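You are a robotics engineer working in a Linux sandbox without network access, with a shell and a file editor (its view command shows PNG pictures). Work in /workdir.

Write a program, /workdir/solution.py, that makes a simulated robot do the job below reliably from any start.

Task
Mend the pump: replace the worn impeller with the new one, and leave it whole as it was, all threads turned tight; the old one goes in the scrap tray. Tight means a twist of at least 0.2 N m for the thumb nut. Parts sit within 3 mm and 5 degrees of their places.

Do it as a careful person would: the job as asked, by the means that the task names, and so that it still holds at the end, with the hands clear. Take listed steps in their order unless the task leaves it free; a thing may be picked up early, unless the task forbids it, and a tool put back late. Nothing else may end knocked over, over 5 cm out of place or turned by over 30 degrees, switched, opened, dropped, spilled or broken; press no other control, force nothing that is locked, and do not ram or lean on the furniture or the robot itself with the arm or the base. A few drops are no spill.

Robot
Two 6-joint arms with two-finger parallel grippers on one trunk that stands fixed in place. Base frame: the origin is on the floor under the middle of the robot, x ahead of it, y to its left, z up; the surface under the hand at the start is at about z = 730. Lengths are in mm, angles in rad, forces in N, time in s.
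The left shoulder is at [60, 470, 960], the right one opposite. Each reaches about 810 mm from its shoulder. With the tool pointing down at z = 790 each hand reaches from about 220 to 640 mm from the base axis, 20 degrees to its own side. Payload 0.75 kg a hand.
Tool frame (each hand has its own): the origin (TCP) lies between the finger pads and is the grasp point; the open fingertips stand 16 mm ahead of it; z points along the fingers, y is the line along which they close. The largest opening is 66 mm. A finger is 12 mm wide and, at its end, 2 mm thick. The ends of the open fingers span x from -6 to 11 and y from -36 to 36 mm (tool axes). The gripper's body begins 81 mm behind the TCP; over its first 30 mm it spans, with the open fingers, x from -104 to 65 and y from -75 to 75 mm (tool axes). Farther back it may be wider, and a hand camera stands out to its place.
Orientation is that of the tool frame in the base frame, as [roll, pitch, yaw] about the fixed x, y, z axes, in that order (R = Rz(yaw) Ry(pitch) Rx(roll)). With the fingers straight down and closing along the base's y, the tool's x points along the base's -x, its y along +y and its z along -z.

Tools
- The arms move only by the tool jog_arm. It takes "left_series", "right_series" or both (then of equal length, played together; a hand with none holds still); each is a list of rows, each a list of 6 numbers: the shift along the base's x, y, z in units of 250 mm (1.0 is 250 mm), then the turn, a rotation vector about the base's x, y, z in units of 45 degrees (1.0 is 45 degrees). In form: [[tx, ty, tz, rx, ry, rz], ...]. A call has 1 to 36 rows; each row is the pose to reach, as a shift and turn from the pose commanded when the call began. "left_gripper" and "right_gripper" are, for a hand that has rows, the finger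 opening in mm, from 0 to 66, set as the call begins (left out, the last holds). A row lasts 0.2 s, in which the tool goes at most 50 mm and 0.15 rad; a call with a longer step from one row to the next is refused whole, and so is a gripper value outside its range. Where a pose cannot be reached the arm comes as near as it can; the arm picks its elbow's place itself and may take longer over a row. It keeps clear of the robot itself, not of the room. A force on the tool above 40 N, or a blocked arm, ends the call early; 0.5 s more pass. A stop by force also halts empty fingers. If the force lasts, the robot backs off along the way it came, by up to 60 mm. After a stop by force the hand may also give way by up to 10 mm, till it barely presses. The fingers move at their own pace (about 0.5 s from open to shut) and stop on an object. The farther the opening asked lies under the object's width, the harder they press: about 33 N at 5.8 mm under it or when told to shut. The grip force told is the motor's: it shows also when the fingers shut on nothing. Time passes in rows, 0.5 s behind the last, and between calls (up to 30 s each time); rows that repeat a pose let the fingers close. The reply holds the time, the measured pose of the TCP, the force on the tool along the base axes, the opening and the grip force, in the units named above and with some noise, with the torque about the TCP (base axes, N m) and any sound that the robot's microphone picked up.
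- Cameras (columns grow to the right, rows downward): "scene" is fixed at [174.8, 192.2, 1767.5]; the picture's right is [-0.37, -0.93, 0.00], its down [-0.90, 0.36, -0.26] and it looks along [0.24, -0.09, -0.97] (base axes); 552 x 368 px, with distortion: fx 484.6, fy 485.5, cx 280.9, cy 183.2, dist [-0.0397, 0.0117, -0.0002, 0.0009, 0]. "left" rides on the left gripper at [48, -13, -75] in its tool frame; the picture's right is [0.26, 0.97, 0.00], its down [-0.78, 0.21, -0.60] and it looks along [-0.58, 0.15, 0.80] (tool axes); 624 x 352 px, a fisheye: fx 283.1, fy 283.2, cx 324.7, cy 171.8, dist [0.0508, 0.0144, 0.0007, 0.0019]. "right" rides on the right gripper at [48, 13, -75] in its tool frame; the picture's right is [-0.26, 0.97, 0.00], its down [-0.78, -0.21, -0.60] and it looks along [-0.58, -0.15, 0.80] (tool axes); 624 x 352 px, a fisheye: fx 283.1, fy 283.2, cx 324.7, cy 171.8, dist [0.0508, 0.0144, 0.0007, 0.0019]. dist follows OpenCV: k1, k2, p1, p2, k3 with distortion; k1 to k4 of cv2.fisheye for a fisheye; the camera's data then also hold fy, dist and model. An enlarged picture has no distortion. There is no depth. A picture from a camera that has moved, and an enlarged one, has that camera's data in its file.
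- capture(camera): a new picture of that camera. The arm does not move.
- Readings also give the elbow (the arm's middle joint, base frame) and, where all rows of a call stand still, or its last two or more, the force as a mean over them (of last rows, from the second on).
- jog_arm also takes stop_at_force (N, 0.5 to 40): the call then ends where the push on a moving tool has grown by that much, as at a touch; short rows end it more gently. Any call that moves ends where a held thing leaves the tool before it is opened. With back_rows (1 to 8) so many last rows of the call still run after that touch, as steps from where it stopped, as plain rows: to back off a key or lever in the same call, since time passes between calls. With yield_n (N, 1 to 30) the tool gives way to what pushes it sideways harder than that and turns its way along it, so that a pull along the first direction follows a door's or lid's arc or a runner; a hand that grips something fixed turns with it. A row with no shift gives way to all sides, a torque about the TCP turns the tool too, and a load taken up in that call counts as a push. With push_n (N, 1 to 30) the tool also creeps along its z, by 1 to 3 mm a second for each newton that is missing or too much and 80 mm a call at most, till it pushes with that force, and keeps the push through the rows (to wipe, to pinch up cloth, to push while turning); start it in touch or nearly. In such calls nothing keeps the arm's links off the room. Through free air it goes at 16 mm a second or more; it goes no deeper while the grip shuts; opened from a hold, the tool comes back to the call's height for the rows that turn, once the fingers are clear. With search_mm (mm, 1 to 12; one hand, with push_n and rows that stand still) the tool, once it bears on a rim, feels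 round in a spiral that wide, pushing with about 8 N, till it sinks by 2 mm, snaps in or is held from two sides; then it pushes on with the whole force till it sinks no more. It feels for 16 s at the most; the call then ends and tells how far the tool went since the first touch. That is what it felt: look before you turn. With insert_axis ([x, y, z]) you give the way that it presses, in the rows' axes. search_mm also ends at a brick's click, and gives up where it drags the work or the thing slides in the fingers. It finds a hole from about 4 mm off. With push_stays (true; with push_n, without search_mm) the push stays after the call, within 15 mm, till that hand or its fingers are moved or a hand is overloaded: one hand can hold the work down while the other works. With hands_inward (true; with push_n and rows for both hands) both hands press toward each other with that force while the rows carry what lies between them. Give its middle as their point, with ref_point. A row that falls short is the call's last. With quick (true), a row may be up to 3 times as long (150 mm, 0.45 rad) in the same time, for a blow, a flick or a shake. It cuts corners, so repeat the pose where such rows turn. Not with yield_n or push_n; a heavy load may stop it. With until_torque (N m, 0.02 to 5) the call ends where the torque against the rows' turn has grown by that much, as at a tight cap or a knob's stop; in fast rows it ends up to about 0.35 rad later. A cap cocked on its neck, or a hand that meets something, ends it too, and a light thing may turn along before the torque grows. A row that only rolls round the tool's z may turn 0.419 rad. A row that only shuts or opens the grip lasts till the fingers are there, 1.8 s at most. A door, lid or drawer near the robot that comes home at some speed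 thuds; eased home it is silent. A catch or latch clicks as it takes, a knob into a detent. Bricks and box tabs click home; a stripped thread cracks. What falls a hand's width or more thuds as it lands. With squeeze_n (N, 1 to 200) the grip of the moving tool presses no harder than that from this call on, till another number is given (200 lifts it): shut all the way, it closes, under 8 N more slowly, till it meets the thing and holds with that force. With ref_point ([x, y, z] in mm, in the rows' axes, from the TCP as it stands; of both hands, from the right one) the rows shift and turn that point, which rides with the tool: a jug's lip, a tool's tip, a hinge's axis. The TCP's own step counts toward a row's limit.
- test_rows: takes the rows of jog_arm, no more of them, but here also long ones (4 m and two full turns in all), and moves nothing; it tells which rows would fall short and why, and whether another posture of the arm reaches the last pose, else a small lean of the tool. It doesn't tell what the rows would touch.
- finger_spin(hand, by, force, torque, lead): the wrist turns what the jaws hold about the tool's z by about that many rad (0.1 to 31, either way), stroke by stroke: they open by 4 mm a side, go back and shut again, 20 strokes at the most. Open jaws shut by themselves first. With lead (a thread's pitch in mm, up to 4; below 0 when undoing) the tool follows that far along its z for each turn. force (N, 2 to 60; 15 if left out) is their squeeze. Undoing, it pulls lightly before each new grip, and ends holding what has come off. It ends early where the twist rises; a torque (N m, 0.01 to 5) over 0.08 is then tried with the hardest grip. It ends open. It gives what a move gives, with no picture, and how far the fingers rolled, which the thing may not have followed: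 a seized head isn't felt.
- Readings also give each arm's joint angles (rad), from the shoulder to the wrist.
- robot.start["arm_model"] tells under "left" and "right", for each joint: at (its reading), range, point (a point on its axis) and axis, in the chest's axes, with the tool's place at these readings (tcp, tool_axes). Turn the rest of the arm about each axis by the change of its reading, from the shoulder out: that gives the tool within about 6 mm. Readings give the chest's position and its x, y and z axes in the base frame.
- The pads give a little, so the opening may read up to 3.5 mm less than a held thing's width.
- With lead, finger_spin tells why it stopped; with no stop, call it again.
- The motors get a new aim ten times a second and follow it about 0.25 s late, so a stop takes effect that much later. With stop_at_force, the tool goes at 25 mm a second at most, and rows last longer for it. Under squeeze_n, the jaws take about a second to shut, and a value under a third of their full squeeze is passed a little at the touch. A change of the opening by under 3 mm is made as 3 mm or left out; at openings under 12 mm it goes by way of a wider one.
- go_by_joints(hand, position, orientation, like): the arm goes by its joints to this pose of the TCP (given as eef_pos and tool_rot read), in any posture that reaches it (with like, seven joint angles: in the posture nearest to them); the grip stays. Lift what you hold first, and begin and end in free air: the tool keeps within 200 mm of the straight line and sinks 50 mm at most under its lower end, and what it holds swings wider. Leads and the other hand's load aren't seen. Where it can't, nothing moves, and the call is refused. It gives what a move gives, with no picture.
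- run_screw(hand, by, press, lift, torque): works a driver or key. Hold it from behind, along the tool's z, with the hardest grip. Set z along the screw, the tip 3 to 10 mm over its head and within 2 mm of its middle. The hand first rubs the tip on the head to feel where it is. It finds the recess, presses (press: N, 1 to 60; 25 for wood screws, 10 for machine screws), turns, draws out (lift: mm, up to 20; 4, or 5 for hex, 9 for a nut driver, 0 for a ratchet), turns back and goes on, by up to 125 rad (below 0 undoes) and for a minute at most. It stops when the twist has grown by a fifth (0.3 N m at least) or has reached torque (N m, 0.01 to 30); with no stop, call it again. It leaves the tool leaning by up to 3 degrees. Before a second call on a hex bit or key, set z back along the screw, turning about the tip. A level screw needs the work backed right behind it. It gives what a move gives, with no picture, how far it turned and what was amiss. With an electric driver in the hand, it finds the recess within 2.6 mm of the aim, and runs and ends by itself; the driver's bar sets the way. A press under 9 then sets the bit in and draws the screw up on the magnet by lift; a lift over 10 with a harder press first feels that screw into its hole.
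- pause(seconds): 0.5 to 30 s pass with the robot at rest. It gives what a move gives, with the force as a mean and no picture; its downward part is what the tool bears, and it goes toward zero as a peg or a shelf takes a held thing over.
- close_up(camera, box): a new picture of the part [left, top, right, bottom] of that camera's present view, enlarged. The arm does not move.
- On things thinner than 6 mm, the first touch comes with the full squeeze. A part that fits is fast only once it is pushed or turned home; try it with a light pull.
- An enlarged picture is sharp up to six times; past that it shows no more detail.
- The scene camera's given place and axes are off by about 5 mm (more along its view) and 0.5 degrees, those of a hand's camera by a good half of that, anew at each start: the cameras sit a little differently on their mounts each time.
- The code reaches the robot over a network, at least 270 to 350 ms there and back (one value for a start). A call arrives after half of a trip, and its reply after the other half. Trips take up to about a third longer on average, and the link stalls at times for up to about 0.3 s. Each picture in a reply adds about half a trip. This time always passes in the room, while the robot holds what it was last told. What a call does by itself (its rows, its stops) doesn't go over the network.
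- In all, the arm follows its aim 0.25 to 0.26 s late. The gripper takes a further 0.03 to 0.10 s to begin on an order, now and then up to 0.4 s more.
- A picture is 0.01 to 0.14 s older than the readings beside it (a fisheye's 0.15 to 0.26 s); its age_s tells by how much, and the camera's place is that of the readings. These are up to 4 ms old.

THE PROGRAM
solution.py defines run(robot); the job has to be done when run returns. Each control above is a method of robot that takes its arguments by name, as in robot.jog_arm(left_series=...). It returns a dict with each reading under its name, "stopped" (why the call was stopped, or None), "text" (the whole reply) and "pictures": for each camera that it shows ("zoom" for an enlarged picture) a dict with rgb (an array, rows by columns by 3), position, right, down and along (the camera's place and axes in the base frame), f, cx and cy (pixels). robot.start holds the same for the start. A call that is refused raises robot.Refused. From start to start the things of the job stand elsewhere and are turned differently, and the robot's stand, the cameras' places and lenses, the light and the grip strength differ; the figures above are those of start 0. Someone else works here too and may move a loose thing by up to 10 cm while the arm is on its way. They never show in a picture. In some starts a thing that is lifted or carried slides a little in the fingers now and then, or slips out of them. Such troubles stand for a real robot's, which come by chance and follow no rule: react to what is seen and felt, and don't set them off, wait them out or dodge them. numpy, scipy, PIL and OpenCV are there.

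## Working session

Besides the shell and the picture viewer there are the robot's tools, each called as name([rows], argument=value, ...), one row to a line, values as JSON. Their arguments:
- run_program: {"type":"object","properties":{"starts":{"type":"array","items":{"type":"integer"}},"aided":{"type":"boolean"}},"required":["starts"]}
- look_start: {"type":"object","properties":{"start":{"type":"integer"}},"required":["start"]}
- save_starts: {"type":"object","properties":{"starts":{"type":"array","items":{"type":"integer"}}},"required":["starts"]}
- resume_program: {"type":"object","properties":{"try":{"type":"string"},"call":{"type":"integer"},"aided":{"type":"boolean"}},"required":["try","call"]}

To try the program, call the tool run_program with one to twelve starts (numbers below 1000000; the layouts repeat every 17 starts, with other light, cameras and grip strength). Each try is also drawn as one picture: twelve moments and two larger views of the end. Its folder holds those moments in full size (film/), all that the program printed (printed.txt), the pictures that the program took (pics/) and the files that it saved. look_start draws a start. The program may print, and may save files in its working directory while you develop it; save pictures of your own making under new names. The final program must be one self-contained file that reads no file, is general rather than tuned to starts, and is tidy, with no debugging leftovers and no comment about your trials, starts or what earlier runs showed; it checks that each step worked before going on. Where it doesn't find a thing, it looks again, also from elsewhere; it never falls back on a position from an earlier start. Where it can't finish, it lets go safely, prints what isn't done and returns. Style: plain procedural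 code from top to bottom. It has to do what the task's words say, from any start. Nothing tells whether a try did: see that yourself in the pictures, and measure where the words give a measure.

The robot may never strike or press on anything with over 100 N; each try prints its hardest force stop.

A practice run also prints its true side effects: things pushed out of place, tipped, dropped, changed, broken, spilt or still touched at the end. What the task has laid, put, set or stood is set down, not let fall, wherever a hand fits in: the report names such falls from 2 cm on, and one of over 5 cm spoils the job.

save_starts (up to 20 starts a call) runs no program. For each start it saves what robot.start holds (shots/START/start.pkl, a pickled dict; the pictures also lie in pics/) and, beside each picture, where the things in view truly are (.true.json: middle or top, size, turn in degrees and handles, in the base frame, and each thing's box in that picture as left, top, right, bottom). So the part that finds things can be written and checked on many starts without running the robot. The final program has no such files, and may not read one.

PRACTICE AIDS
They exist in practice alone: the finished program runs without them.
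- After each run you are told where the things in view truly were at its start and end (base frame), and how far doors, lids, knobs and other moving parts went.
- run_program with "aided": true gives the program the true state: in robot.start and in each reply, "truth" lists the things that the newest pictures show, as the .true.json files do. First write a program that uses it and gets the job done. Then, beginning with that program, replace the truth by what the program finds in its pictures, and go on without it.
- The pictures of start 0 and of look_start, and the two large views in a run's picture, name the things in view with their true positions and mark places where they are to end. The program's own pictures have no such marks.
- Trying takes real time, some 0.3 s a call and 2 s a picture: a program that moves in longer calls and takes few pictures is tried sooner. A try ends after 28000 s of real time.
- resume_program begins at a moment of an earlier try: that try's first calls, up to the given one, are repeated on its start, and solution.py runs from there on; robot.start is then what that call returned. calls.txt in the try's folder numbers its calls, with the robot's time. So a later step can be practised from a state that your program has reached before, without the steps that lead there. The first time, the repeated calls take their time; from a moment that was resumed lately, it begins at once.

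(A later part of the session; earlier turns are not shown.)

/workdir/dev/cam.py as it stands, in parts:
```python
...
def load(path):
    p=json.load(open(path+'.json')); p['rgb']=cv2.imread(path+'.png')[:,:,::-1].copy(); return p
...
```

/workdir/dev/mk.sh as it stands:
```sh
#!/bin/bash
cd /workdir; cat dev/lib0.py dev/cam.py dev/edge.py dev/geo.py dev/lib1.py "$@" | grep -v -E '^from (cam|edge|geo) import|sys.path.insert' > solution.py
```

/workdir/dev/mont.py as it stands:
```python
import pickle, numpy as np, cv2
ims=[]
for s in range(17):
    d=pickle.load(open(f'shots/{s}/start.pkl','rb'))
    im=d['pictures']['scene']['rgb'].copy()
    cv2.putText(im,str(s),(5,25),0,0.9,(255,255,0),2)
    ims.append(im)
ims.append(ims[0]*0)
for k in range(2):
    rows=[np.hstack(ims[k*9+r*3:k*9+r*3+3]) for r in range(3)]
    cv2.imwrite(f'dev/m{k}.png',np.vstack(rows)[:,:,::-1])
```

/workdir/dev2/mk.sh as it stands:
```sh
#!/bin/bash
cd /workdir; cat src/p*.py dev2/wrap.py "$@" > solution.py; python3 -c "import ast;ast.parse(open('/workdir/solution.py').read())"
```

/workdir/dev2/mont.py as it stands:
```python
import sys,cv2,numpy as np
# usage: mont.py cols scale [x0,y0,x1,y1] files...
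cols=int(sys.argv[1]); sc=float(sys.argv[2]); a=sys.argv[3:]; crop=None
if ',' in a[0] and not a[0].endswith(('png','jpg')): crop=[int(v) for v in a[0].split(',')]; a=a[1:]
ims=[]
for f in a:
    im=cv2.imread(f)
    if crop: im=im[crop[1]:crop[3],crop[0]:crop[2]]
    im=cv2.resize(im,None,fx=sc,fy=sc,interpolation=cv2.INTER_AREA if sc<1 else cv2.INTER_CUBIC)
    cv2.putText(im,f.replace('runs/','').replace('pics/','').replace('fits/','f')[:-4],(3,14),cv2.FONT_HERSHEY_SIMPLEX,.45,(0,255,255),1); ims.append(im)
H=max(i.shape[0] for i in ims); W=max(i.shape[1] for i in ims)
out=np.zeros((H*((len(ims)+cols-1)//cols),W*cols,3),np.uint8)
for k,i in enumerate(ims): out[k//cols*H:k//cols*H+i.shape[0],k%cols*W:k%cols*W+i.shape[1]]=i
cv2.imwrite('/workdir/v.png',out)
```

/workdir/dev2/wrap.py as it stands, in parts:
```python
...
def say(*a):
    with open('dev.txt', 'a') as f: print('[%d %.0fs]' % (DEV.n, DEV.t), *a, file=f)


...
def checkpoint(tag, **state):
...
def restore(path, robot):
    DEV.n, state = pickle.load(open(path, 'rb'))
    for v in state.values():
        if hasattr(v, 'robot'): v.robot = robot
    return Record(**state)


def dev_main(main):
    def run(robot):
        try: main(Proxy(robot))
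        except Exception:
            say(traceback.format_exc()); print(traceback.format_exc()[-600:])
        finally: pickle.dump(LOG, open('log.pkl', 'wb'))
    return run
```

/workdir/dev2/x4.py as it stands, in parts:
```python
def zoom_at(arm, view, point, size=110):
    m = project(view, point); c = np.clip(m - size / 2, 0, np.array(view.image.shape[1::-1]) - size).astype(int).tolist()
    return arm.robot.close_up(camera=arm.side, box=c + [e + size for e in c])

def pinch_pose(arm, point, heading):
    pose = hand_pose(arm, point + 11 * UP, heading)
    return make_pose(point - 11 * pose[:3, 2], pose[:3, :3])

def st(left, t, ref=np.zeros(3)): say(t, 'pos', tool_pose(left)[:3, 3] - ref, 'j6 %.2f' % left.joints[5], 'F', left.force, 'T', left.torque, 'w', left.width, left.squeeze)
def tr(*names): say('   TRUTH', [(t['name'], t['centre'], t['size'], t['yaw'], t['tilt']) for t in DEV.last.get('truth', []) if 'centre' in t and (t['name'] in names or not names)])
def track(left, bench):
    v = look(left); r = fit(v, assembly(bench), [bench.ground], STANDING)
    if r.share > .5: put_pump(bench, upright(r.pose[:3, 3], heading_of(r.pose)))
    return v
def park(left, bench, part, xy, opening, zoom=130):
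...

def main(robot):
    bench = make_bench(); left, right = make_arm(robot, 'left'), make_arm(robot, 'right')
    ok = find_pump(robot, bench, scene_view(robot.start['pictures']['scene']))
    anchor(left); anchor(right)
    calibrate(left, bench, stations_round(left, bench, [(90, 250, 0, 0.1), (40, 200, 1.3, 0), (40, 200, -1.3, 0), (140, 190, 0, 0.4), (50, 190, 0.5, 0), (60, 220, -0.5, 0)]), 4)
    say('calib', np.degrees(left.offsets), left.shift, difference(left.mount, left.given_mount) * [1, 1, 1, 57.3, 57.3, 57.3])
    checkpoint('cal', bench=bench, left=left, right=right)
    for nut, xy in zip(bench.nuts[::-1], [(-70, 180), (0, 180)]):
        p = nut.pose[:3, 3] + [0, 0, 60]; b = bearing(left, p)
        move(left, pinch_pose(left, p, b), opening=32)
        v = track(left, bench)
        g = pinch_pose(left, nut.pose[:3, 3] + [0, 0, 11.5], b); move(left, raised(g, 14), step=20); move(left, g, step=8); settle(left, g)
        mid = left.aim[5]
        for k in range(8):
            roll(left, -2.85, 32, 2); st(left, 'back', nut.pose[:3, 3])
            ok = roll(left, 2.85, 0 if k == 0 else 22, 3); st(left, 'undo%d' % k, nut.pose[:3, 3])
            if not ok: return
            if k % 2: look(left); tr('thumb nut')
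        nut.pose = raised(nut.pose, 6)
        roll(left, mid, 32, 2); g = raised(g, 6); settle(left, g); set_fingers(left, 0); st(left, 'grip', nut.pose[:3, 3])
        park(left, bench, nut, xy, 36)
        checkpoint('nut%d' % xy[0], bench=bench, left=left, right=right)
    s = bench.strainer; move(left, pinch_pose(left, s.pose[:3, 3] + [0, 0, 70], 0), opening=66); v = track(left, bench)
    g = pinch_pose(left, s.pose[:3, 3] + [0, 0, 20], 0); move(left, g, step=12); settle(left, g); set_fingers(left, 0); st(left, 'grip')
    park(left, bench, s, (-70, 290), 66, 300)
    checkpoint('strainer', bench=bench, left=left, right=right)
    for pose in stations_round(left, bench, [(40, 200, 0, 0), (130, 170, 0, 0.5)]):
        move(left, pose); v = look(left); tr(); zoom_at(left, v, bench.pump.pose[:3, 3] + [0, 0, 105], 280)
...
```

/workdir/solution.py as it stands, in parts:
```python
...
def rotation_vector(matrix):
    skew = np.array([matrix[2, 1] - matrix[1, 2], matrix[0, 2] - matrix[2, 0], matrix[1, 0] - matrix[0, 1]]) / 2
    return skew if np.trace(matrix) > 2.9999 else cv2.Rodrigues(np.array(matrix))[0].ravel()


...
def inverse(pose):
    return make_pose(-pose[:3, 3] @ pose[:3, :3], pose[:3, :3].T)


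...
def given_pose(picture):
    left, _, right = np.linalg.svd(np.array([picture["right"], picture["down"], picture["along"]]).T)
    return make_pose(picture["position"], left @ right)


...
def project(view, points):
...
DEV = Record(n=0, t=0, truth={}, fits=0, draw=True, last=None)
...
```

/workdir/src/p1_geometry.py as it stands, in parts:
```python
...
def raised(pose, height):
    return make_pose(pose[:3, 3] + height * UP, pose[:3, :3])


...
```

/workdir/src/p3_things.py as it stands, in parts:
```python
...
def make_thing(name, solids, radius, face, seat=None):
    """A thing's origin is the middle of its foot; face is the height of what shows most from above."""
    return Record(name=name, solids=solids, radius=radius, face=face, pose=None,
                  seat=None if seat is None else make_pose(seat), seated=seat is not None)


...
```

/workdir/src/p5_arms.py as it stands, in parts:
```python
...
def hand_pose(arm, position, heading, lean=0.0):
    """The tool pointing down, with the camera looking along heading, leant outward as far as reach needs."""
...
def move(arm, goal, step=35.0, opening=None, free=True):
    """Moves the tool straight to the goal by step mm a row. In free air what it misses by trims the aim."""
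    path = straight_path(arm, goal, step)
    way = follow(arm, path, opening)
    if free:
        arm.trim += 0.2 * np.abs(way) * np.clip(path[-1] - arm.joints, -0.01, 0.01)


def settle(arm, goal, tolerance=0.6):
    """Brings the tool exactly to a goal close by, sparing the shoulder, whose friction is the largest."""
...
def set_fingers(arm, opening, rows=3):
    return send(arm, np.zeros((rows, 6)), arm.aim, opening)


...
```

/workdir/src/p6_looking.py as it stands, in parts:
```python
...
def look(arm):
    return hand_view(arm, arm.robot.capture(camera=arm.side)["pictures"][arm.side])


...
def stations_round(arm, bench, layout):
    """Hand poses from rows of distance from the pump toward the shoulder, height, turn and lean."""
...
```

View /workdir/v.png

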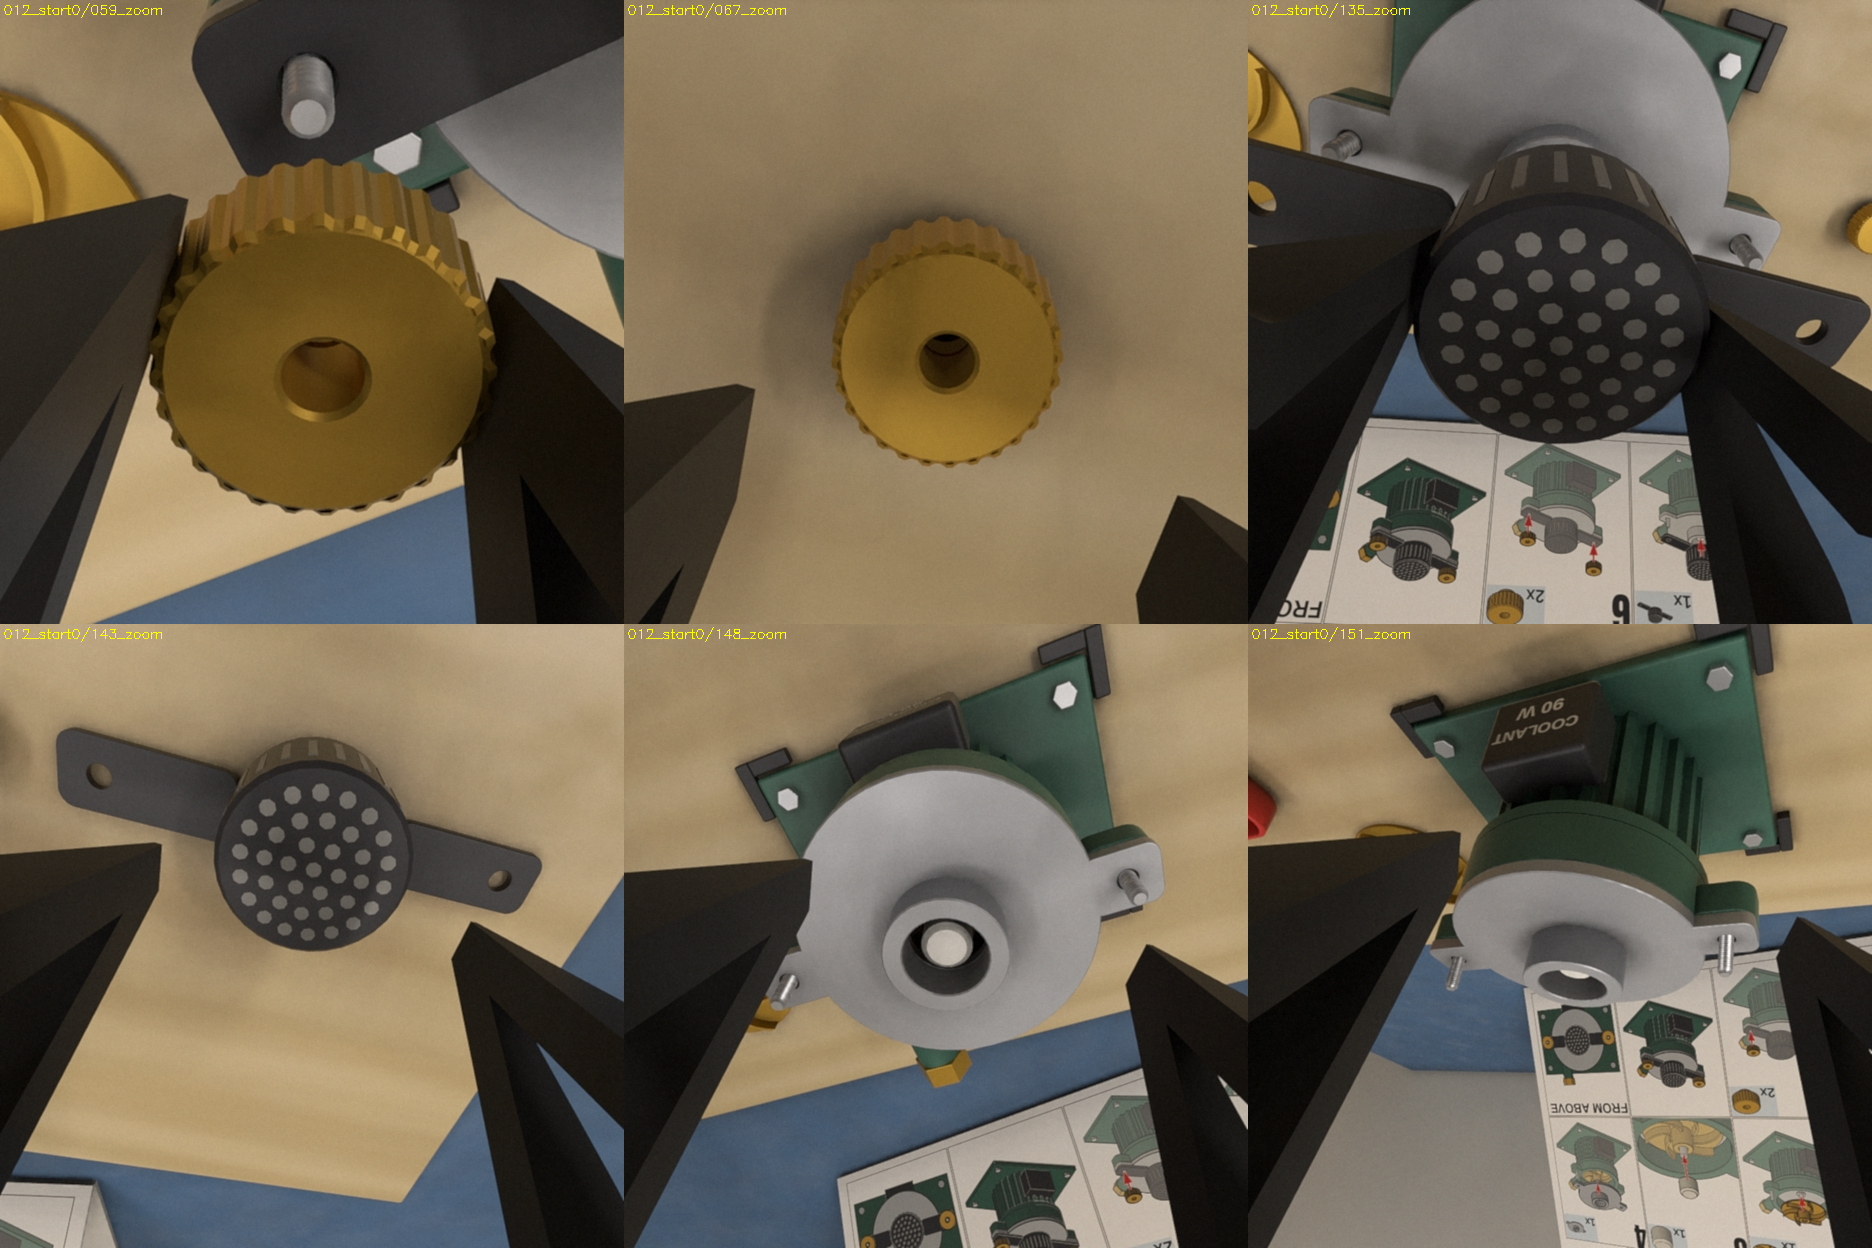

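```bash
cd /workdir && tail -50 runs/012_start0/calls.txt | cut -c1-150; tail -22 runs/012_start0/dev.txt | cut -c1-700; ls runs/012_start0
```

```text
71 194.7 s capture
72 199.1 s jog_arm
73 203.4 s jog_arm
74 207.7 s jog_arm
75 212.1 s jog_arm
76 212.5 s capture
77 215.7 s jog_arm
78 217.1 s jog_arm
79 218.6 s jog_arm
80 220.1 s jog_arm
81 221.5 s jog_arm
82 223.2 s jog_arm
83 225.3 s jog_arm
84 227.6 s jog_arm
85 227.9 s capture
86 228.4 s close_up
87 231.1 s jog_arm
88 233.9 s jog_arm
89 235.8 s jog_arm
90 237.4 s jog_arm
91 239.7 s jog_arm
92 240.1 s capture
93 240.6 s close_up
94 243.3 s jog_arm
95 246.4 s jog_arm
96 246.7 s capture
97 249.8 s jog_arm
98 251.3 s jog_arm
99 252.7 s jog_arm
100 254.2 s jog_arm
101 255.7 s jog_arm
102 257.3 s jog_arm
103 259.4 s jog_arm
104 261.7 s jog_arm
105 262.2 s capture
106 262.8 s close_up
107 267.1 s jog_arm
108 270.0 s jog_arm
109 271.9 s jog_arm
110 273.6 s jog_arm
111 276.0 s jog_arm
112 276.4 s capture
113 276.9 s close_up
114 279.8 s jog_arm
115 283.1 s jog_arm
116 283.4 s capture
117 283.9 s close_up
118 287.4 s jog_arm
119 287.8 s capture
120 288.3 s close_up
[94 243s] CHECKPOINT nut0 call 94
[95 246s] move left (435.7 232.3 927.0 | h -0.0 tilt 0.0 0.0) miss [ 1.09 -1.51  0.42 -0.08 -0.26 -0.14] F [ 1.1 -0.4 -1.3] w 66.0 0.1 trim [ -1.05  -6.41   7.69   0.16 -11.29  -1.01]
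[96 246s]   fit 13 pump share 0.86 n 341 (435.8 231.8 742.1 | h -0.0 tilt 0.0 0.0) moved [ 0.12 -0.48  0.16 -0.03  0.03  0.06]
[97 250s] move left (435.8 231.8 877.1 | h -0.0 tilt 0.0 0.0) miss [-1.99  1.74 -1.07  0.38 -0.14 -0.01] F [ 4.2 -2.4  0.1] w 66.0 0.0 trim [ -0.59  -7.43   9.69   0.16 -12.41  -1.01]
[101 256s] settle 4 miss [-0.59  0.33 -0.19 -0.07 -0.27 -0.01]
[102 257s] grip pos [436.2  231.46 877.33] j6 0.61 F [-0.8 -0.9  0.2] T [-0.01 -0.08  0.01] w 52.8 33.1
[103 259s] move left (436.2 231.5 889.3 | h -0.1 tilt -0.4 0.0) miss [ 0.1  -0.61  0.9  -0.17 -0.23 -0.12] F [ 1.5 -1.7 -0.2] w 52.8 32.9 trim [  0.66  -7.43  11.1   -2.11 -13.03   1.  ]
[103 259s] lift pos [436.1  232.07 888.43] j6 0.61 F [ 1.5 -1.7 -0.2] T [0.07 0.   0.  ] w 52.8 32.9
[104 262s] move left (436.2 231.5 932.3 | h -0.1 tilt -0.4 0.0) miss [ 0.49 -0.72  2.05 -0.06 -0.17  0.27] F [-0.4 -1.9 -1.8] w 52.8 32.9 trim [  0.89  -7.74  10.12  -2.11 -12.36   2.21]
[105 262s]    TRUTH []
[107 267s] move left (366.4 521.5 927.3 | h -0.3 tilt -0.4 0.0) miss [-0.38 -0.69 -0.81 -0.23  0.16 -0.05] F [2.8 0.8 0.6] w 52.8 32.7 trim [  0.84  -7.35  10.29  -1.34 -12.23   1.63]
[108 270s] move left (366.4 521.5 783.3 | h -0.3 tilt -0.4 0.0) miss [-0.63 -0.46 -0.86 -0.19  0.11 -0.  ] F [-1.4 -0.5 -1.4] w 52.8 33.1 trim [  0.84  -6.89  10.49  -0.3  -12.39   0.61]
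[109 272s] move left (366.4 521.5 772.3 | h -0.3 tilt -0.4 0.0) miss [-1.54 -0.45 -1.78 -0.19  0.23  0.05] F [ 1.9 -0.4 -0.3] w 52.8 33.7 trim [  0.84  -6.89  10.49  -0.3  -12.39   0.61]
[109 272s] down pos [1.54 0.45 0.78] j6 -0.13 F [ 1.9 -0.4 -0.3] T [ 0.    0.18 -0.02] w 52.8 33.7
[111 276s] move left (366.4 521.5 823.3 | h -0.3 tilt -0.4 0.0) miss [ 0.01  0.19 -0.15 -0.2  -0.    0.04] F [ 0.9  1.1 -0.6] w 65.7 0.1 trim [  0.27  -6.74  10.41   0.71 -12.36  -0.58]
[112 276s]    TRUTH []
[114 280s] move left (366.4 521.5 943.3 | h -0.3 tilt -0.4 0.0) miss [ 0.31 -0.5   1.69 -0.1  -0.29  0.06] F [3.  0.8 0. ] w 65.7 0.1 trim [  0.3   -7.67  10.2    1.26 -12.17  -0.58]
[114 280s] CHECKPOINT strainer call 114
[115 283s] move left (402.3 253.7 942.1 | h -33.2 tilt 0.0 0.0) miss [ 1.68 -0.02 -0.21 -0.11 -0.09 -0.01] F [-2.8  2.9 -2.6] w 65.7 0.1 trim [ -0.23  -7.05   9.47   1.41 -12.54  -1.18]
[116 283s]    TRUTH [('new impeller', [466.0, 67.0, 753.0], [80.0, 80.0, 22.0], -152.0, 0), ('pump cover', [429.0, 229.0, 852.0], [156.0, 112.0, 24.0], -90.0, 0), ('inlet strainer', [362.0, 520.0, 759.0], [156.0, 54.0, 34.0], -90.0, 0), ('hub cap', [429.0, 229.0, 849.0], [18.0, 18.0, 14.0], -90.0, 0), ('thumb nut', [430.0, 409.0, 750.0], [26.0, 26.0, 16.0], 19.0, 0), ('thumb nut', [359.0, 410.0, 750.0], [26.0, 26.0, 16.0], 34.0, 0), ('worn impeller', [429.0, 229.0, 831.0], [80.0, 80.0, 22.0], -90.0, 0), ('coolant pump', [436.0, 229.0, 802.0], [160.0, 146.0, 120.0], -90.0, 0), ('pump board', [409.0, 230.0, 742.0], [800.0, 320.0, 24.0], -90.0, 0), ('scrap tray', [339.0, -40.0, 754.0], [130.0, 
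[118 287s] move left (327.1 303.0 912.1 | h -33.2 tilt 23.0 -15.1) miss [-0.81  0.84 -3.5   0.19  0.35 -0.08] F [ 1.6 -1.2  0.2] w 65.7 0.0 trim [ -0.69  -5.54  10.48   2.45 -13.66  -2.69]
[119 287s]    TRUTH [('new impeller', [466.0, 67.0, 753.0], [80.0, 80.0, 22.0], -152.0, 0), ('pump cover', [429.0, 229.0, 852.0], [156.0, 112.0, 24.0], -90.0, 0), ('inlet strainer', [362.0, 520.0, 759.0], [156.0, 54.0, 34.0], -90.0, 0), ('hub cap', [429.0, 229.0, 849.0], [18.0, 18.0, 14.0], -90.0, 0), ('thumb nut', [430.0, 409.0, 750.0], [26.0, 26.0, 16.0], 19.0, 0), ('thumb nut', [359.0, 410.0, 750.0], [26.0, 26.0, 16.0], 34.0, 0), ('worn impeller', [429.0, 229.0, 831.0], [80.0, 80.0, 22.0], -90.0, 0), ('coolant pump', [436.0, 229.0, 802.0], [160.0, 146.0, 120.0], -90.0, 0), ('pump board', [409.0, 230.0, 742.0], [800.0, 320.0, 24.0], -90.0, 0), ('scrap tray', [339.0, -40.0, 754.0], [130.0, 
calls.txt
dev.txt
film
film.png
fits
log.pkl
pics
printed.txt
solution.py
state_cal.pkl
state_nut-70.pkl
state_nut0.pkl
state_strainer.pkl
```

```bash
cd /workdir && cat > dev2/t5.py <<'EOF'
import pickle,sys,numpy as np
exec(open('solution.py').read().split('# ================================================================ DEV ONLY')[0])
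np.set_printoptions(precision=4,suppress=True,linewidth=170)
L=pickle.load(open('runs/012_start0/log.pkl','rb'))
for a,b in zip(L,L[1:]):
    if b['name']=='close_up' and b['kw']['camera']=='left':
        p,z=a['r']['pictures']['left'],b['r']['pictures']['zoom']
        T=inverse(given_pose(p))@given_pose(z)
        box=b['kw']['box']; 
        v=Record(pose=np.eye(4),model='fisheye',focal=np.array([p['f'],p['fy']]),middle=np.array([p['cx'],p['cy']]),lens=np.array(p['dist']))
        print(box,rotation_vector(T[:3,:3]),T[:3,3],project(v,T[:3,2]*100),np.add(box[:2],box[2:])/2,z['f'],z['cx'],z['cy'],T[:3,0],T[:3,1], [k for k in b['r']],z.get('age_s'))
EOF
python3 dev2/t5.py
```

```text
[260, 65, 390, 195] [0.     0.     0.0001] [0. 0. 0.] [324.7113 171.7967] [325. 130.] 1284.9 310.4 514.8 [ 1.      0.0001 -0.    ] [-0.0001  1.      0.    ] ['stopped', 'text', '4.54 times; it has an f, cx and cy of its own', 'truth', 'pictures'] 0.238
[259, 23, 389, 153] [-0.0002 -0.     -0.0001] [-0.0002  0.0596 -0.0803] [324.6885 171.8586] [324.  88.] 1217.7 315.1 704.9 [ 1.     -0.0001  0.    ] [ 0.0001  1.     -0.0002] ['stopped', 'text', '4.30 times; it has an f, cx and cy of its own', 'truth', 'pictures'] 0.241
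[261, 65, 391, 195] [-0.0004 -0.0001 -0.    ] [-0.0989  0.0118  0.0083] [324.6725 171.9043] [326. 130.] 1283.8 305.5 514.6 [ 1.     -0.      0.0001] [ 0.      1.     -0.0004] ['stopped', 'text', '4.53 times; it has an f, cx and cy of its own', 'truth', 'pictures'] 0.252
[261, 22, 391, 152] [-0.0001 -0.      0.0001] [0. 0. 0.] [324.6878 171.8328] [326.  87.] 1214.5 305.3 709.0 [1.     0.0001 0.    ] [-0.0001  1.     -0.0001] ['stopped', 'text', '4.29 times; it has an f, cx and cy of its own', 'truth', 'pictures'] 0.255
[176, 0, 476, 300] [-0.0002 -0.0002 -0.0003] [-0.0291  0.1364 -0.0236] [324.6521 171.8611] [326. 150.] 482.3 308.6 364.2 [ 1.     -0.0003  0.0002] [ 0.0003  1.     -0.0002] ['stopped', 'text', '1.70 times; it has an f, cx and cy of its own', 'truth', 'pictures'] 0.246
[175, 0, 475, 300] [-0.0002  0.0001 -0.0001] [ 0.0675  0.1594 -0.0051] [324.7177 171.8509] [325. 150.] 482.1 311.0 364.2 [ 1.     -0.0001 -0.0001] [ 0.0001  1.     -0.0002] ['stopped', 'text', '1.70 times; it has an f, cx and cy of its own', 'truth', 'pictures'] 0.253
[170, 0, 450, 280] [-0.0001 -0.0001  0.0001] [-0.0003  0.0602 -0.0798] [324.6782 171.8287] [310. 140.] 521.4 349.9 392.3 [1.     0.0001 0.0001] [-0.0001  1.     -0.0001] ['stopped', 'text', '1.84 times; it has an f, cx and cy of its own', 'truth', 'pictures'] 0.253
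[160, 11, 440, 291] [0.0002 0.0001 0.    ] [-0.031  -0.044  -0.0843] [324.7238 171.7385] [300. 151.] 525.3 375.3 365.4 [ 1.      0.     -0.0001] [-0.      1.      0.0002] ['stopped', 'text', '1.86 times; it has an f, cx and cy of its own', 'truth', 'pictures'] 0.25
```

```bash
cd /workdir && python3 - <<'EOF'
s=open('dev2/x4.py').read()
head=s[:s.index('def main')]
open('dev2/h1.py','w').write(head)
open('dev2/x5.py','w').write(head+'''
def zm(left, p, size=150):
    v = look(left); zoom_at(left, v, p, size); tr('hub cap', 'worn impeller', 'pump cover'); return v
def main(robot):
    S = restore('/workdir/runs/012_start0/state_strainer.pkl', robot); bench, left, right = S.bench, S.left, S.right
    c = bench.cover; P = bench.pump.pose[:3, 3]
    move(left, pinch_pose(left, P + [0, 0, 160], 0), opening=60); v = track(left, bench); P = bench.pump.pose[:3, 3]; zm(left, P + [0, 0, 110], 260)
    g = pinch_pose(left, P + [0, 0, 114], 0); move(left, g, step=12); settle(left, g); set_fingers(left, 0); st(left, 'grip')
    park(left, bench, c, (50, 290), 60, 300)
    checkpoint('cover', bench=bench, left=left, right=right)
    for pose in stations_round(left, bench, [(40, 190, 0, 0), (100, 150, 0, 0.5)]):
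        move(left, pose, opening=66); zm(left, P + [0, 0, 95], 200)
    move(left, pinch_pose(left, P + [0, 0, 150], 0), opening=30); v = track(left, bench); P = bench.pump.pose[:3, 3]; zm(left, P + [0, 0, 100], 150)
    g = pinch_pose(left, P + [0, 0, 108], 0); move(left, g, step=12); settle(left, g); set_fingers(left, 0); st(left, 'grip')
    for k in range(1, 8):
        move(left, raised(g, 2 * k), step=2, free=False); st(left, 'pull', g[:3, 3])
    zm(left, P + [0, 0, 115], 120)
    move(left, raised(g, 50), step=10, free=False); zm(left, P + [0, 0, 140], 200)
run = dev_main(main)
''')
EOF
dev2/mk.sh dev2/x5.py
```

```text
(no output)
```

resume_program(try="012_start0", call=114, aided=true)

```text
start 0: the program ran to its end; ended at 349 s after 45 calls; force stops 0; side effects: hub cap is still touched; picture: runs/013_start0/film.png
truly, at the start (base frame, mm): new impeller middle [466.0, 67.0, 753.0], turned -152.0 degrees; pump cover middle [429.0, 230.0, 852.0], turned -90.0 degrees; inlet strainer middle [429.0, 230.0, 863.0], turned -90.0 degrees; thumb nut middle [429.0, 296.0, 858.0], turned -90.0 degrees; thumb nut middle [429.0, 164.0, 858.0], turned -90.0 degrees; scrap tray top [339.0, -40.0, 746.0], turned -90.0 degrees; scrap tray middle [339.0, -40.0, 754.0], turned -90.0 degrees; coolant pump middle [436.0, 230.0, 802.0], turned -90.0 degrees; pump board middle [409.0, 230.0, 742.0], turned -90.0 degrees
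truly, at the end (base frame, mm): new impeller middle [466.0, 67.0, 753.0], turned -152.0 degrees; pump cover middle [479.0, 519.0, 754.0], turned -90.0 degrees; inlet strainer middle [362.0, 520.0, 759.0], turned -90.0 degrees; hub cap middle [430.0, 229.0, 900.0], turned -90.0 degrees; thumb nut middle [430.0, 409.0, 750.0], turned 19.0 degrees; thumb nut middle [359.0, 410.0, 750.0], turned 34.0 degrees; worn impeller middle [429.0, 229.0, 831.0], turned -90.0 degrees; scrap tray top [339.0, -40.0, 746.0], turned -90.0 degrees; coolant pump middle [436.0, 229.0, 802.0], turned -90.0 degrees; pump board middle [409.0, 230.0, 742.0], turned -90.0 degrees; scrap tray middle [339.0, -40.0, 754.0], turned -90.0 degrees; leaflet middle [736.0, 255.0, 863.0], turned -80.0 degrees
```

```bash
cd /workdir && grep -v "  fit" runs/013_start0/dev.txt | grep -v "] move" | cut -c1-260; ls runs/013_start0/pics/*zoom.png; python3 dev2/mont.py 4 0.75 runs/013_start0/pics/*zoom.png
```

```text
[118 284s]    TRUTH [('pump cover', [429.0, 229.0, 852.0], [156.0, 112.0, 24.0], -90.0, 0), ('hub cap', [429.0, 229.0, 849.0], [18.0, 18.0, 14.0], -90.0, 0), ('worn impeller', [429.0, 229.0, 831.0], [80.0, 80.0, 22.0], -90.0, 0)]
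[121 291s] settle 2 miss [-0.36 -0.47 -0.3   0.33 -0.08 -0.18]
[122 293s] grip pos [436.09 231.85 867.52] j6 0.61 F [ 0.   0.1 -0.4] T [ 0.02 -0.09 -0.02] w 43.6 32.8
[123 295s] lift pos [435.28 232.65 877.01] j6 0.61 F [ 4.  -1.7 -2.6] T [0.04 0.06 0.  ] w 43.6 32.9
[125 297s]    TRUTH []
[129 306s] down pos [-0.42 -0.29 -0.46] j6 -0.09 F [-1.3  0.2 -3.2] T [-0.01 -0.04  0.02] w 43.6 33.4
[132 310s]    TRUTH []
[134 314s] CHECKPOINT cover call 134
[137 317s]    TRUTH [('pump cover', [479.0, 519.0, 754.0], [156.0, 112.0, 24.0], -90.0, 0), ('hub cap', [429.0, 229.0, 849.0], [18.0, 18.0, 14.0], -90.0, 0), ('worn impeller', [429.0, 229.0, 831.0], [80.0, 80.0, 22.0], -90.0, 0)]
[140 322s]    TRUTH [('pump cover', [479.0, 519.0, 754.0], [156.0, 112.0, 24.0], -90.0, 0), ('hub cap', [429.0, 229.0, 849.0], [18.0, 18.0, 14.0], -90.0, 0), ('worn impeller', [429.0, 229.0, 831.0], [80.0, 80.0, 22.0], -90.0, 0)]
[144 327s]    TRUTH [('pump cover', [479.0, 519.0, 754.0], [156.0, 112.0, 24.0], -90.0, 0), ('hub cap', [429.0, 229.0, 849.0], [18.0, 18.0, 14.0], -90.0, 0), ('worn impeller', [429.0, 229.0, 831.0], [80.0, 80.0, 22.0], -90.0, 0)]
[146 332s] settle 1 miss [ 0.23  0.13  0.58  0.22 -0.2  -0.  ]
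[147 334s] grip pos [435.59 231.75 860.54] j6 0.61 F [-2.2  1.4 -0.3] T [ 0.01 -0.09  0.03] w 17.2 32.7
[148 336s] pull pos [ 0.07 -0.43  1.81] j6 0.61 F [ 2.9 -1.5 -0.6] T [0.08 0.02 0.  ] w 17.2 33.1
[149 337s] pull pos [-0.43 -0.23  3.31] j6 0.61 F [ 4.2 -3.4 -0.2] T [ 0.13  0.12 -0.03] w 17.2 32.9
[150 339s] pull pos [-0.13 -0.33  6.41] j6 0.61 F [-0.6  0.9 -1.3] T [ 0.02 -0.05 -0.01] w 17.2 33.0
[151 340s] pull pos [ 0.37 -1.03  8.8 ] j6 0.62 F [ 0.  -0.2 -0.4] T [ 0.05  0.09 -0.01] w 17.2 33.3
[152 342s] pull pos [-0.83 -0.43  9.12] j6 0.61 F [-1.7  0.5 -1.5] T [ 0.03 -0.04  0.  ] w 17.2 33.0
[153 344s] pull pos [-0.23 -0.32 12.1 ] j6 0.61 F [ 1.4 -1.2 -0.2] T [0.11 0.07 0.  ] w 17.2 32.4
[154 345s] pull pos [ 0.27 -0.13 13.6 ] j6 0.61 F [ 0.7 -0.6  0.1] T [ 0.06  0.12 -0.04] w 17.2 32.9
[156 345s]    TRUTH [('pump cover', [479.0, 519.0, 754.0], [156.0, 112.0, 24.0], -90.0, 0), ('hub cap', [430.0, 229.0, 863.0], [18.0, 18.0, 14.0], -90.0, 0), ('worn impeller', [429.0, 229.0, 831.0], [80.0, 80.0, 22.0], -90.0, 0)]
[159 348s]    TRUTH [('pump cover', [479.0, 519.0, 754.0], [156.0, 112.0, 24.0], -90.0, 0), ('hub cap', [430.0, 229.0, 900.0], [18.0, 18.0, 14.0], -90.0, 0), ('worn impeller', [429.0, 229.0, 831.0], [80.0, 80.0, 22.0], -90.0, 0)]
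runs/013_start0/pics/150_zoom.png
runs/013_start0/pics/158_zoom.png
runs/013_start0/pics/166_zoom.png
runs/013_start0/pics/170_zoom.png
runs/013_start0/pics/174_zoom.png
runs/013_start0/pics/178_zoom.png
runs/013_start0/pics/191_zoom.png
runs/013_start0/pics/194_zoom.png
```

View /workdir/v.png

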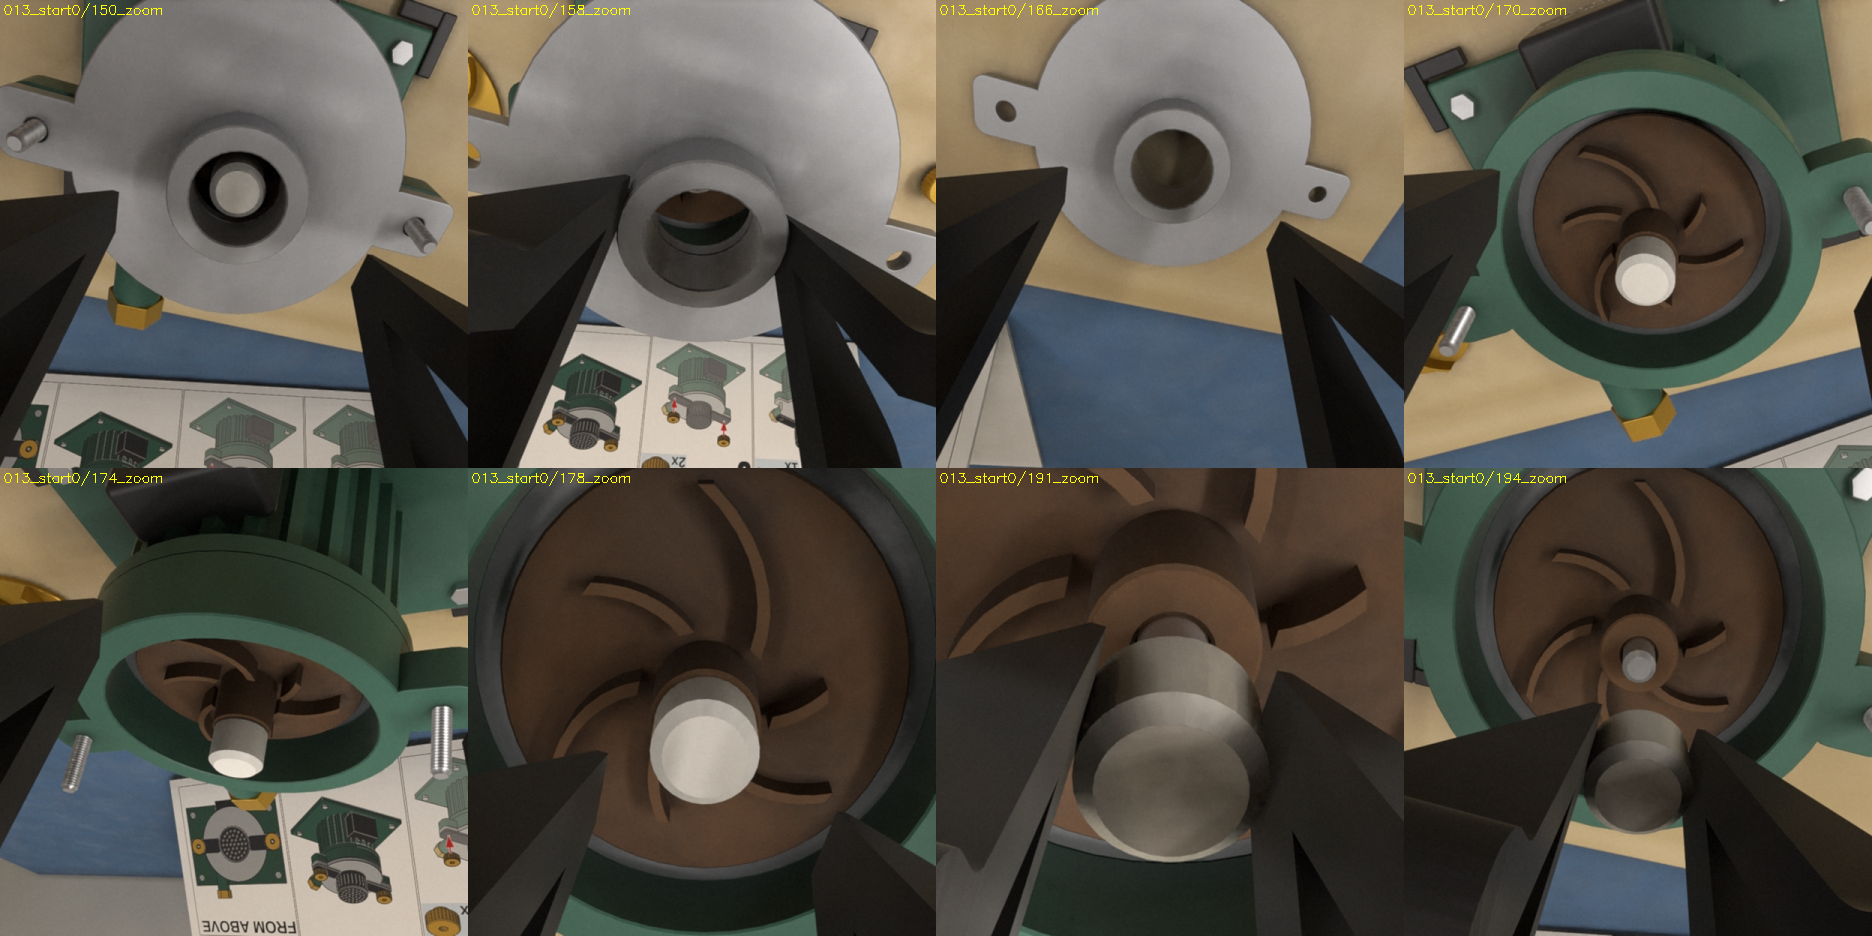

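```bash
cd /workdir && cat dev2/h1.py > dev2/x6.py && cat >> dev2/x6.py <<'EOF'
def zm(left, p, size=150):
    v = look(left); zoom_at(left, v, p, size); say('ZOOM', DEV.n); return v
def main(robot):
    S = restore('/workdir/runs/013_start0/state_cover.pkl', robot); bench, left, right = S.bench, S.left, S.right
    P = bench.pump.pose[:3, 3]
    move(left, pinch_pose(left, P + [0, 0, 150], 0), opening=30); v = track(left, bench); P = bench.pump.pose[:3, 3]
    g = pinch_pose(left, P + [0, 0, 108], 0); move(left, g, step=12); settle(left, g); set_fingers(left, 0); st(left, 'grip')
    cap = make_thing('hub cap', [], 9, 14); cap.pose = raised(bench.pump.pose, 100)
    park(left, bench, cap, (70, 180), 30, 120)
    move(left, pinch_pose(left, P + [0, 0, 150], 0), opening=30); v = track(left, bench); P = bench.pump.pose[:3, 3]; zm(left, P + [0, 0, 100], 200)
    g = pinch_pose(left, P + [0, 0, 96], 0); move(left, g, step=12); settle(left, g); set_fingers(left, 0); st(left, 'grip')
    for k in range(1, 8):
        move(left, raised(g, 4 * k), step=2, free=False); st(left, 'pull', g[:3, 3])
    move(left, raised(g, 70), step=10, free=False); zm(left, P + [0, 0, 150], 300)
    T = pinch_pose(left, P + [-90, -270, 150], -1.0); move(left, T); zm(left, P + [-90, -270, 130], 300)
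    T = pinch_pose(left, P + [-90, -270, 22], -1.0); move(left, raised(T, 12)); move(left, raised(T, -1), step=4, free=False); st(left, 'down', T[:3, 3]); set_fingers(left, 30)
    move(left, raised(T, 80)); zm(left, P + [-90, -270, 10], 300); tr('worn impeller')
    N = P + [37, -163, 0]
    move(left, hand_pose(left, N + [-30, 0, 160], -1.0), opening=66); zm(left, N + [0, 0, 10], 200)
    move(left, hand_pose(left, N + [-20, 0, 90], -1.5), opening=66); zm(left, N + [0, 0, 10], 200)
    move(left, hand_pose(left, N + [-30, 0, 200], -1.0), opening=66)
    for pose in stations_round(left, bench, [(40, 190, 0, 0), (100, 150, 0, 0.5)]):
        move(left, pose, opening=66); track(left, bench); zm(left, P + [0, 0, 95], 200)
    checkpoint('open', bench=bench, left=left, right=right)
run = dev_main(main)
EOF
dev2/mk.sh dev2/x6.py
```

```text
(no output)
```

resume_program(try="013_start0", call=134, aided=true)

```text
start 0: the program ran to its end; ended at 426 s after 65 calls; force stops 0; side effects: none; picture: runs/014_start0/film.png
truly, at the start (base frame, mm): new impeller middle [466.0, 67.0, 753.0], turned -152.0 degrees; pump cover middle [429.0, 230.0, 852.0], turned -90.0 degrees; inlet strainer middle [429.0, 230.0, 863.0], turned -90.0 degrees; thumb nut middle [429.0, 296.0, 858.0], turned -90.0 degrees; thumb nut middle [429.0, 164.0, 858.0], turned -90.0 degrees; scrap tray top [339.0, -40.0, 746.0], turned -90.0 degrees; scrap tray middle [339.0, -40.0, 754.0], turned -90.0 degrees; coolant pump middle [436.0, 230.0, 802.0], turned -90.0 degrees; pump board middle [409.0, 230.0, 742.0], turned -90.0 degrees
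truly, at the end (base frame, mm): new impeller middle [470.0, 133.0, 753.0], turned -153.0 degrees; pump cover middle [487.0, 585.0, 754.0], turned -91.0 degrees; inlet strainer middle [370.0, 587.0, 759.0], turned -91.0 degrees; hub cap middle [507.0, 475.0, 749.0], turned -91.0 degrees; thumb nut middle [438.0, 475.0, 750.0], turned 19.0 degrees; thumb nut middle [367.0, 477.0, 750.0], turned 33.0 degrees; worn impeller middle [394.0, 156.0, 753.0], turned -129.0 degrees; scrap tray top [326.0, -17.0, 746.0], turned -102.0 degrees; coolant pump middle [442.0, 297.0, 802.0], turned -91.0 degrees; pump board middle [415.0, 297.0, 742.0], turned -91.0 degrees; scrap tray middle [326.0, -17.0, 754.0], turned -102.0 degrees; leaflet middle [736.0, 255.0, 863.0], turned -80.0 degrees
```

```bash
cd /workdir && grep -v "  fit" runs/014_start0/dev.txt | grep -v "] move" | cut -c1-200;  python3 dev2/mont.py 4 0.75 runs/014_start0/pics/*zoom.png
```

```text
[141 327s] settle 4 miss [ 0.33 -0.37 -0.5   0.26  0.26 -0.  ]
[142 328s] grip pos [435.39 231.85 861.62] j6 0.61 F [-1.7  1.2  0.3] T [ 0.06 -0.08 -0.01] w 17.2 32.8
[143 331s] lift pos [434.89 232.26 873.72] j6 0.61 F [ 0.8  0.  -0.2] T [ 0.01  0.   -0.02] w 17.2 33.4
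[145 333s]    TRUTH [('hub cap', [428.0, 229.0, 902.0], [18.0, 18.0, 14.0], -90.0, 0)]
[149 342s] down pos [ 0.81  0.08 -0.64] j6 0.17 F [-2.2  0.5 -0.7] T [-0.06 -0.04  0.01] w 17.2 32.8
[152 346s]    TRUTH [('hub cap', [500.0, 410.0, 749.0], [18.0, 18.0, 14.0], -90.0, 0)]
[158 352s] ZOOM 158
[163 362s] settle 4 miss [-0.47  0.94 -1.01  0.42  0.44 -0.11]
[164 364s] grip pos [436.4  231.25 850.03] j6 0.62 F [ 0.8 -0.7 -0.2] T [ 0.04  0.03 -0.04] w 19.5 32.7
[165 366s] pull pos [ 0.17 -0.54  2.62] j6 0.61 F [-0.7  0.9 -1.3] T [-0.04 -0.1  -0.02] w 19.5 32.6
[166 368s] pull pos [ 0.08 -0.33  4.64] j6 0.61 F [ 3.2 -1.2 -1.3] T [0.09 0.1  0.  ] w 19.5 32.9
[167 370s] pull pos [-0.13 -0.13  9.42] j6 0.61 F [ 1.6 -1.2 -5.1] T [-0.11 -0.19  0.01] w 19.5 32.7
[168 372s] pull pos [ 0.28 -0.23 12.62] j6 0.61 F [ 8.1 -5.1 -2.8] T [0.07 0.03 0.02] w 19.5 32.3
[169 374s] pull pos [-0.02 -0.12 16.91] j6 0.61 F [ 1.6 -1.1 -4.3] T [-0.09 -0.21  0.  ] w 19.5 33.2
[170 376s] pull pos [ 0.38  0.08 20.62] j6 0.61 F [ 3.2 -1.6 -1.2] T [ 0.09  0.11 -0.03] w 19.5 32.8
[171 378s] pull pos [ 0.08 -0.22 24.31] j6 0.61 F [ 6.1 -3.5 -2.8] T [0.04 0.02 0.02] w 19.5 32.8
[174 380s] ZOOM 174
[177 384s] ZOOM 177
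[180 397s] down pos [ 36.34 116.97   0.87] j6 0.37 F [-4.   4.9 -0.1] T [ 0.05 -0.05  0.  ] w 18.2 33.2
[184 402s] ZOOM 184
[184 402s]    TRUTH [('worn impeller', [394.0, 156.0, 753.0], [80.0, 80.0, 22.0], -129.0, 0)]
[187 406s] ZOOM 187
[190 411s] ZOOM 190
[195 419s] ZOOM 195
[199 424s] ZOOM 199
[199 424s] CHECKPOINT open call 199
```

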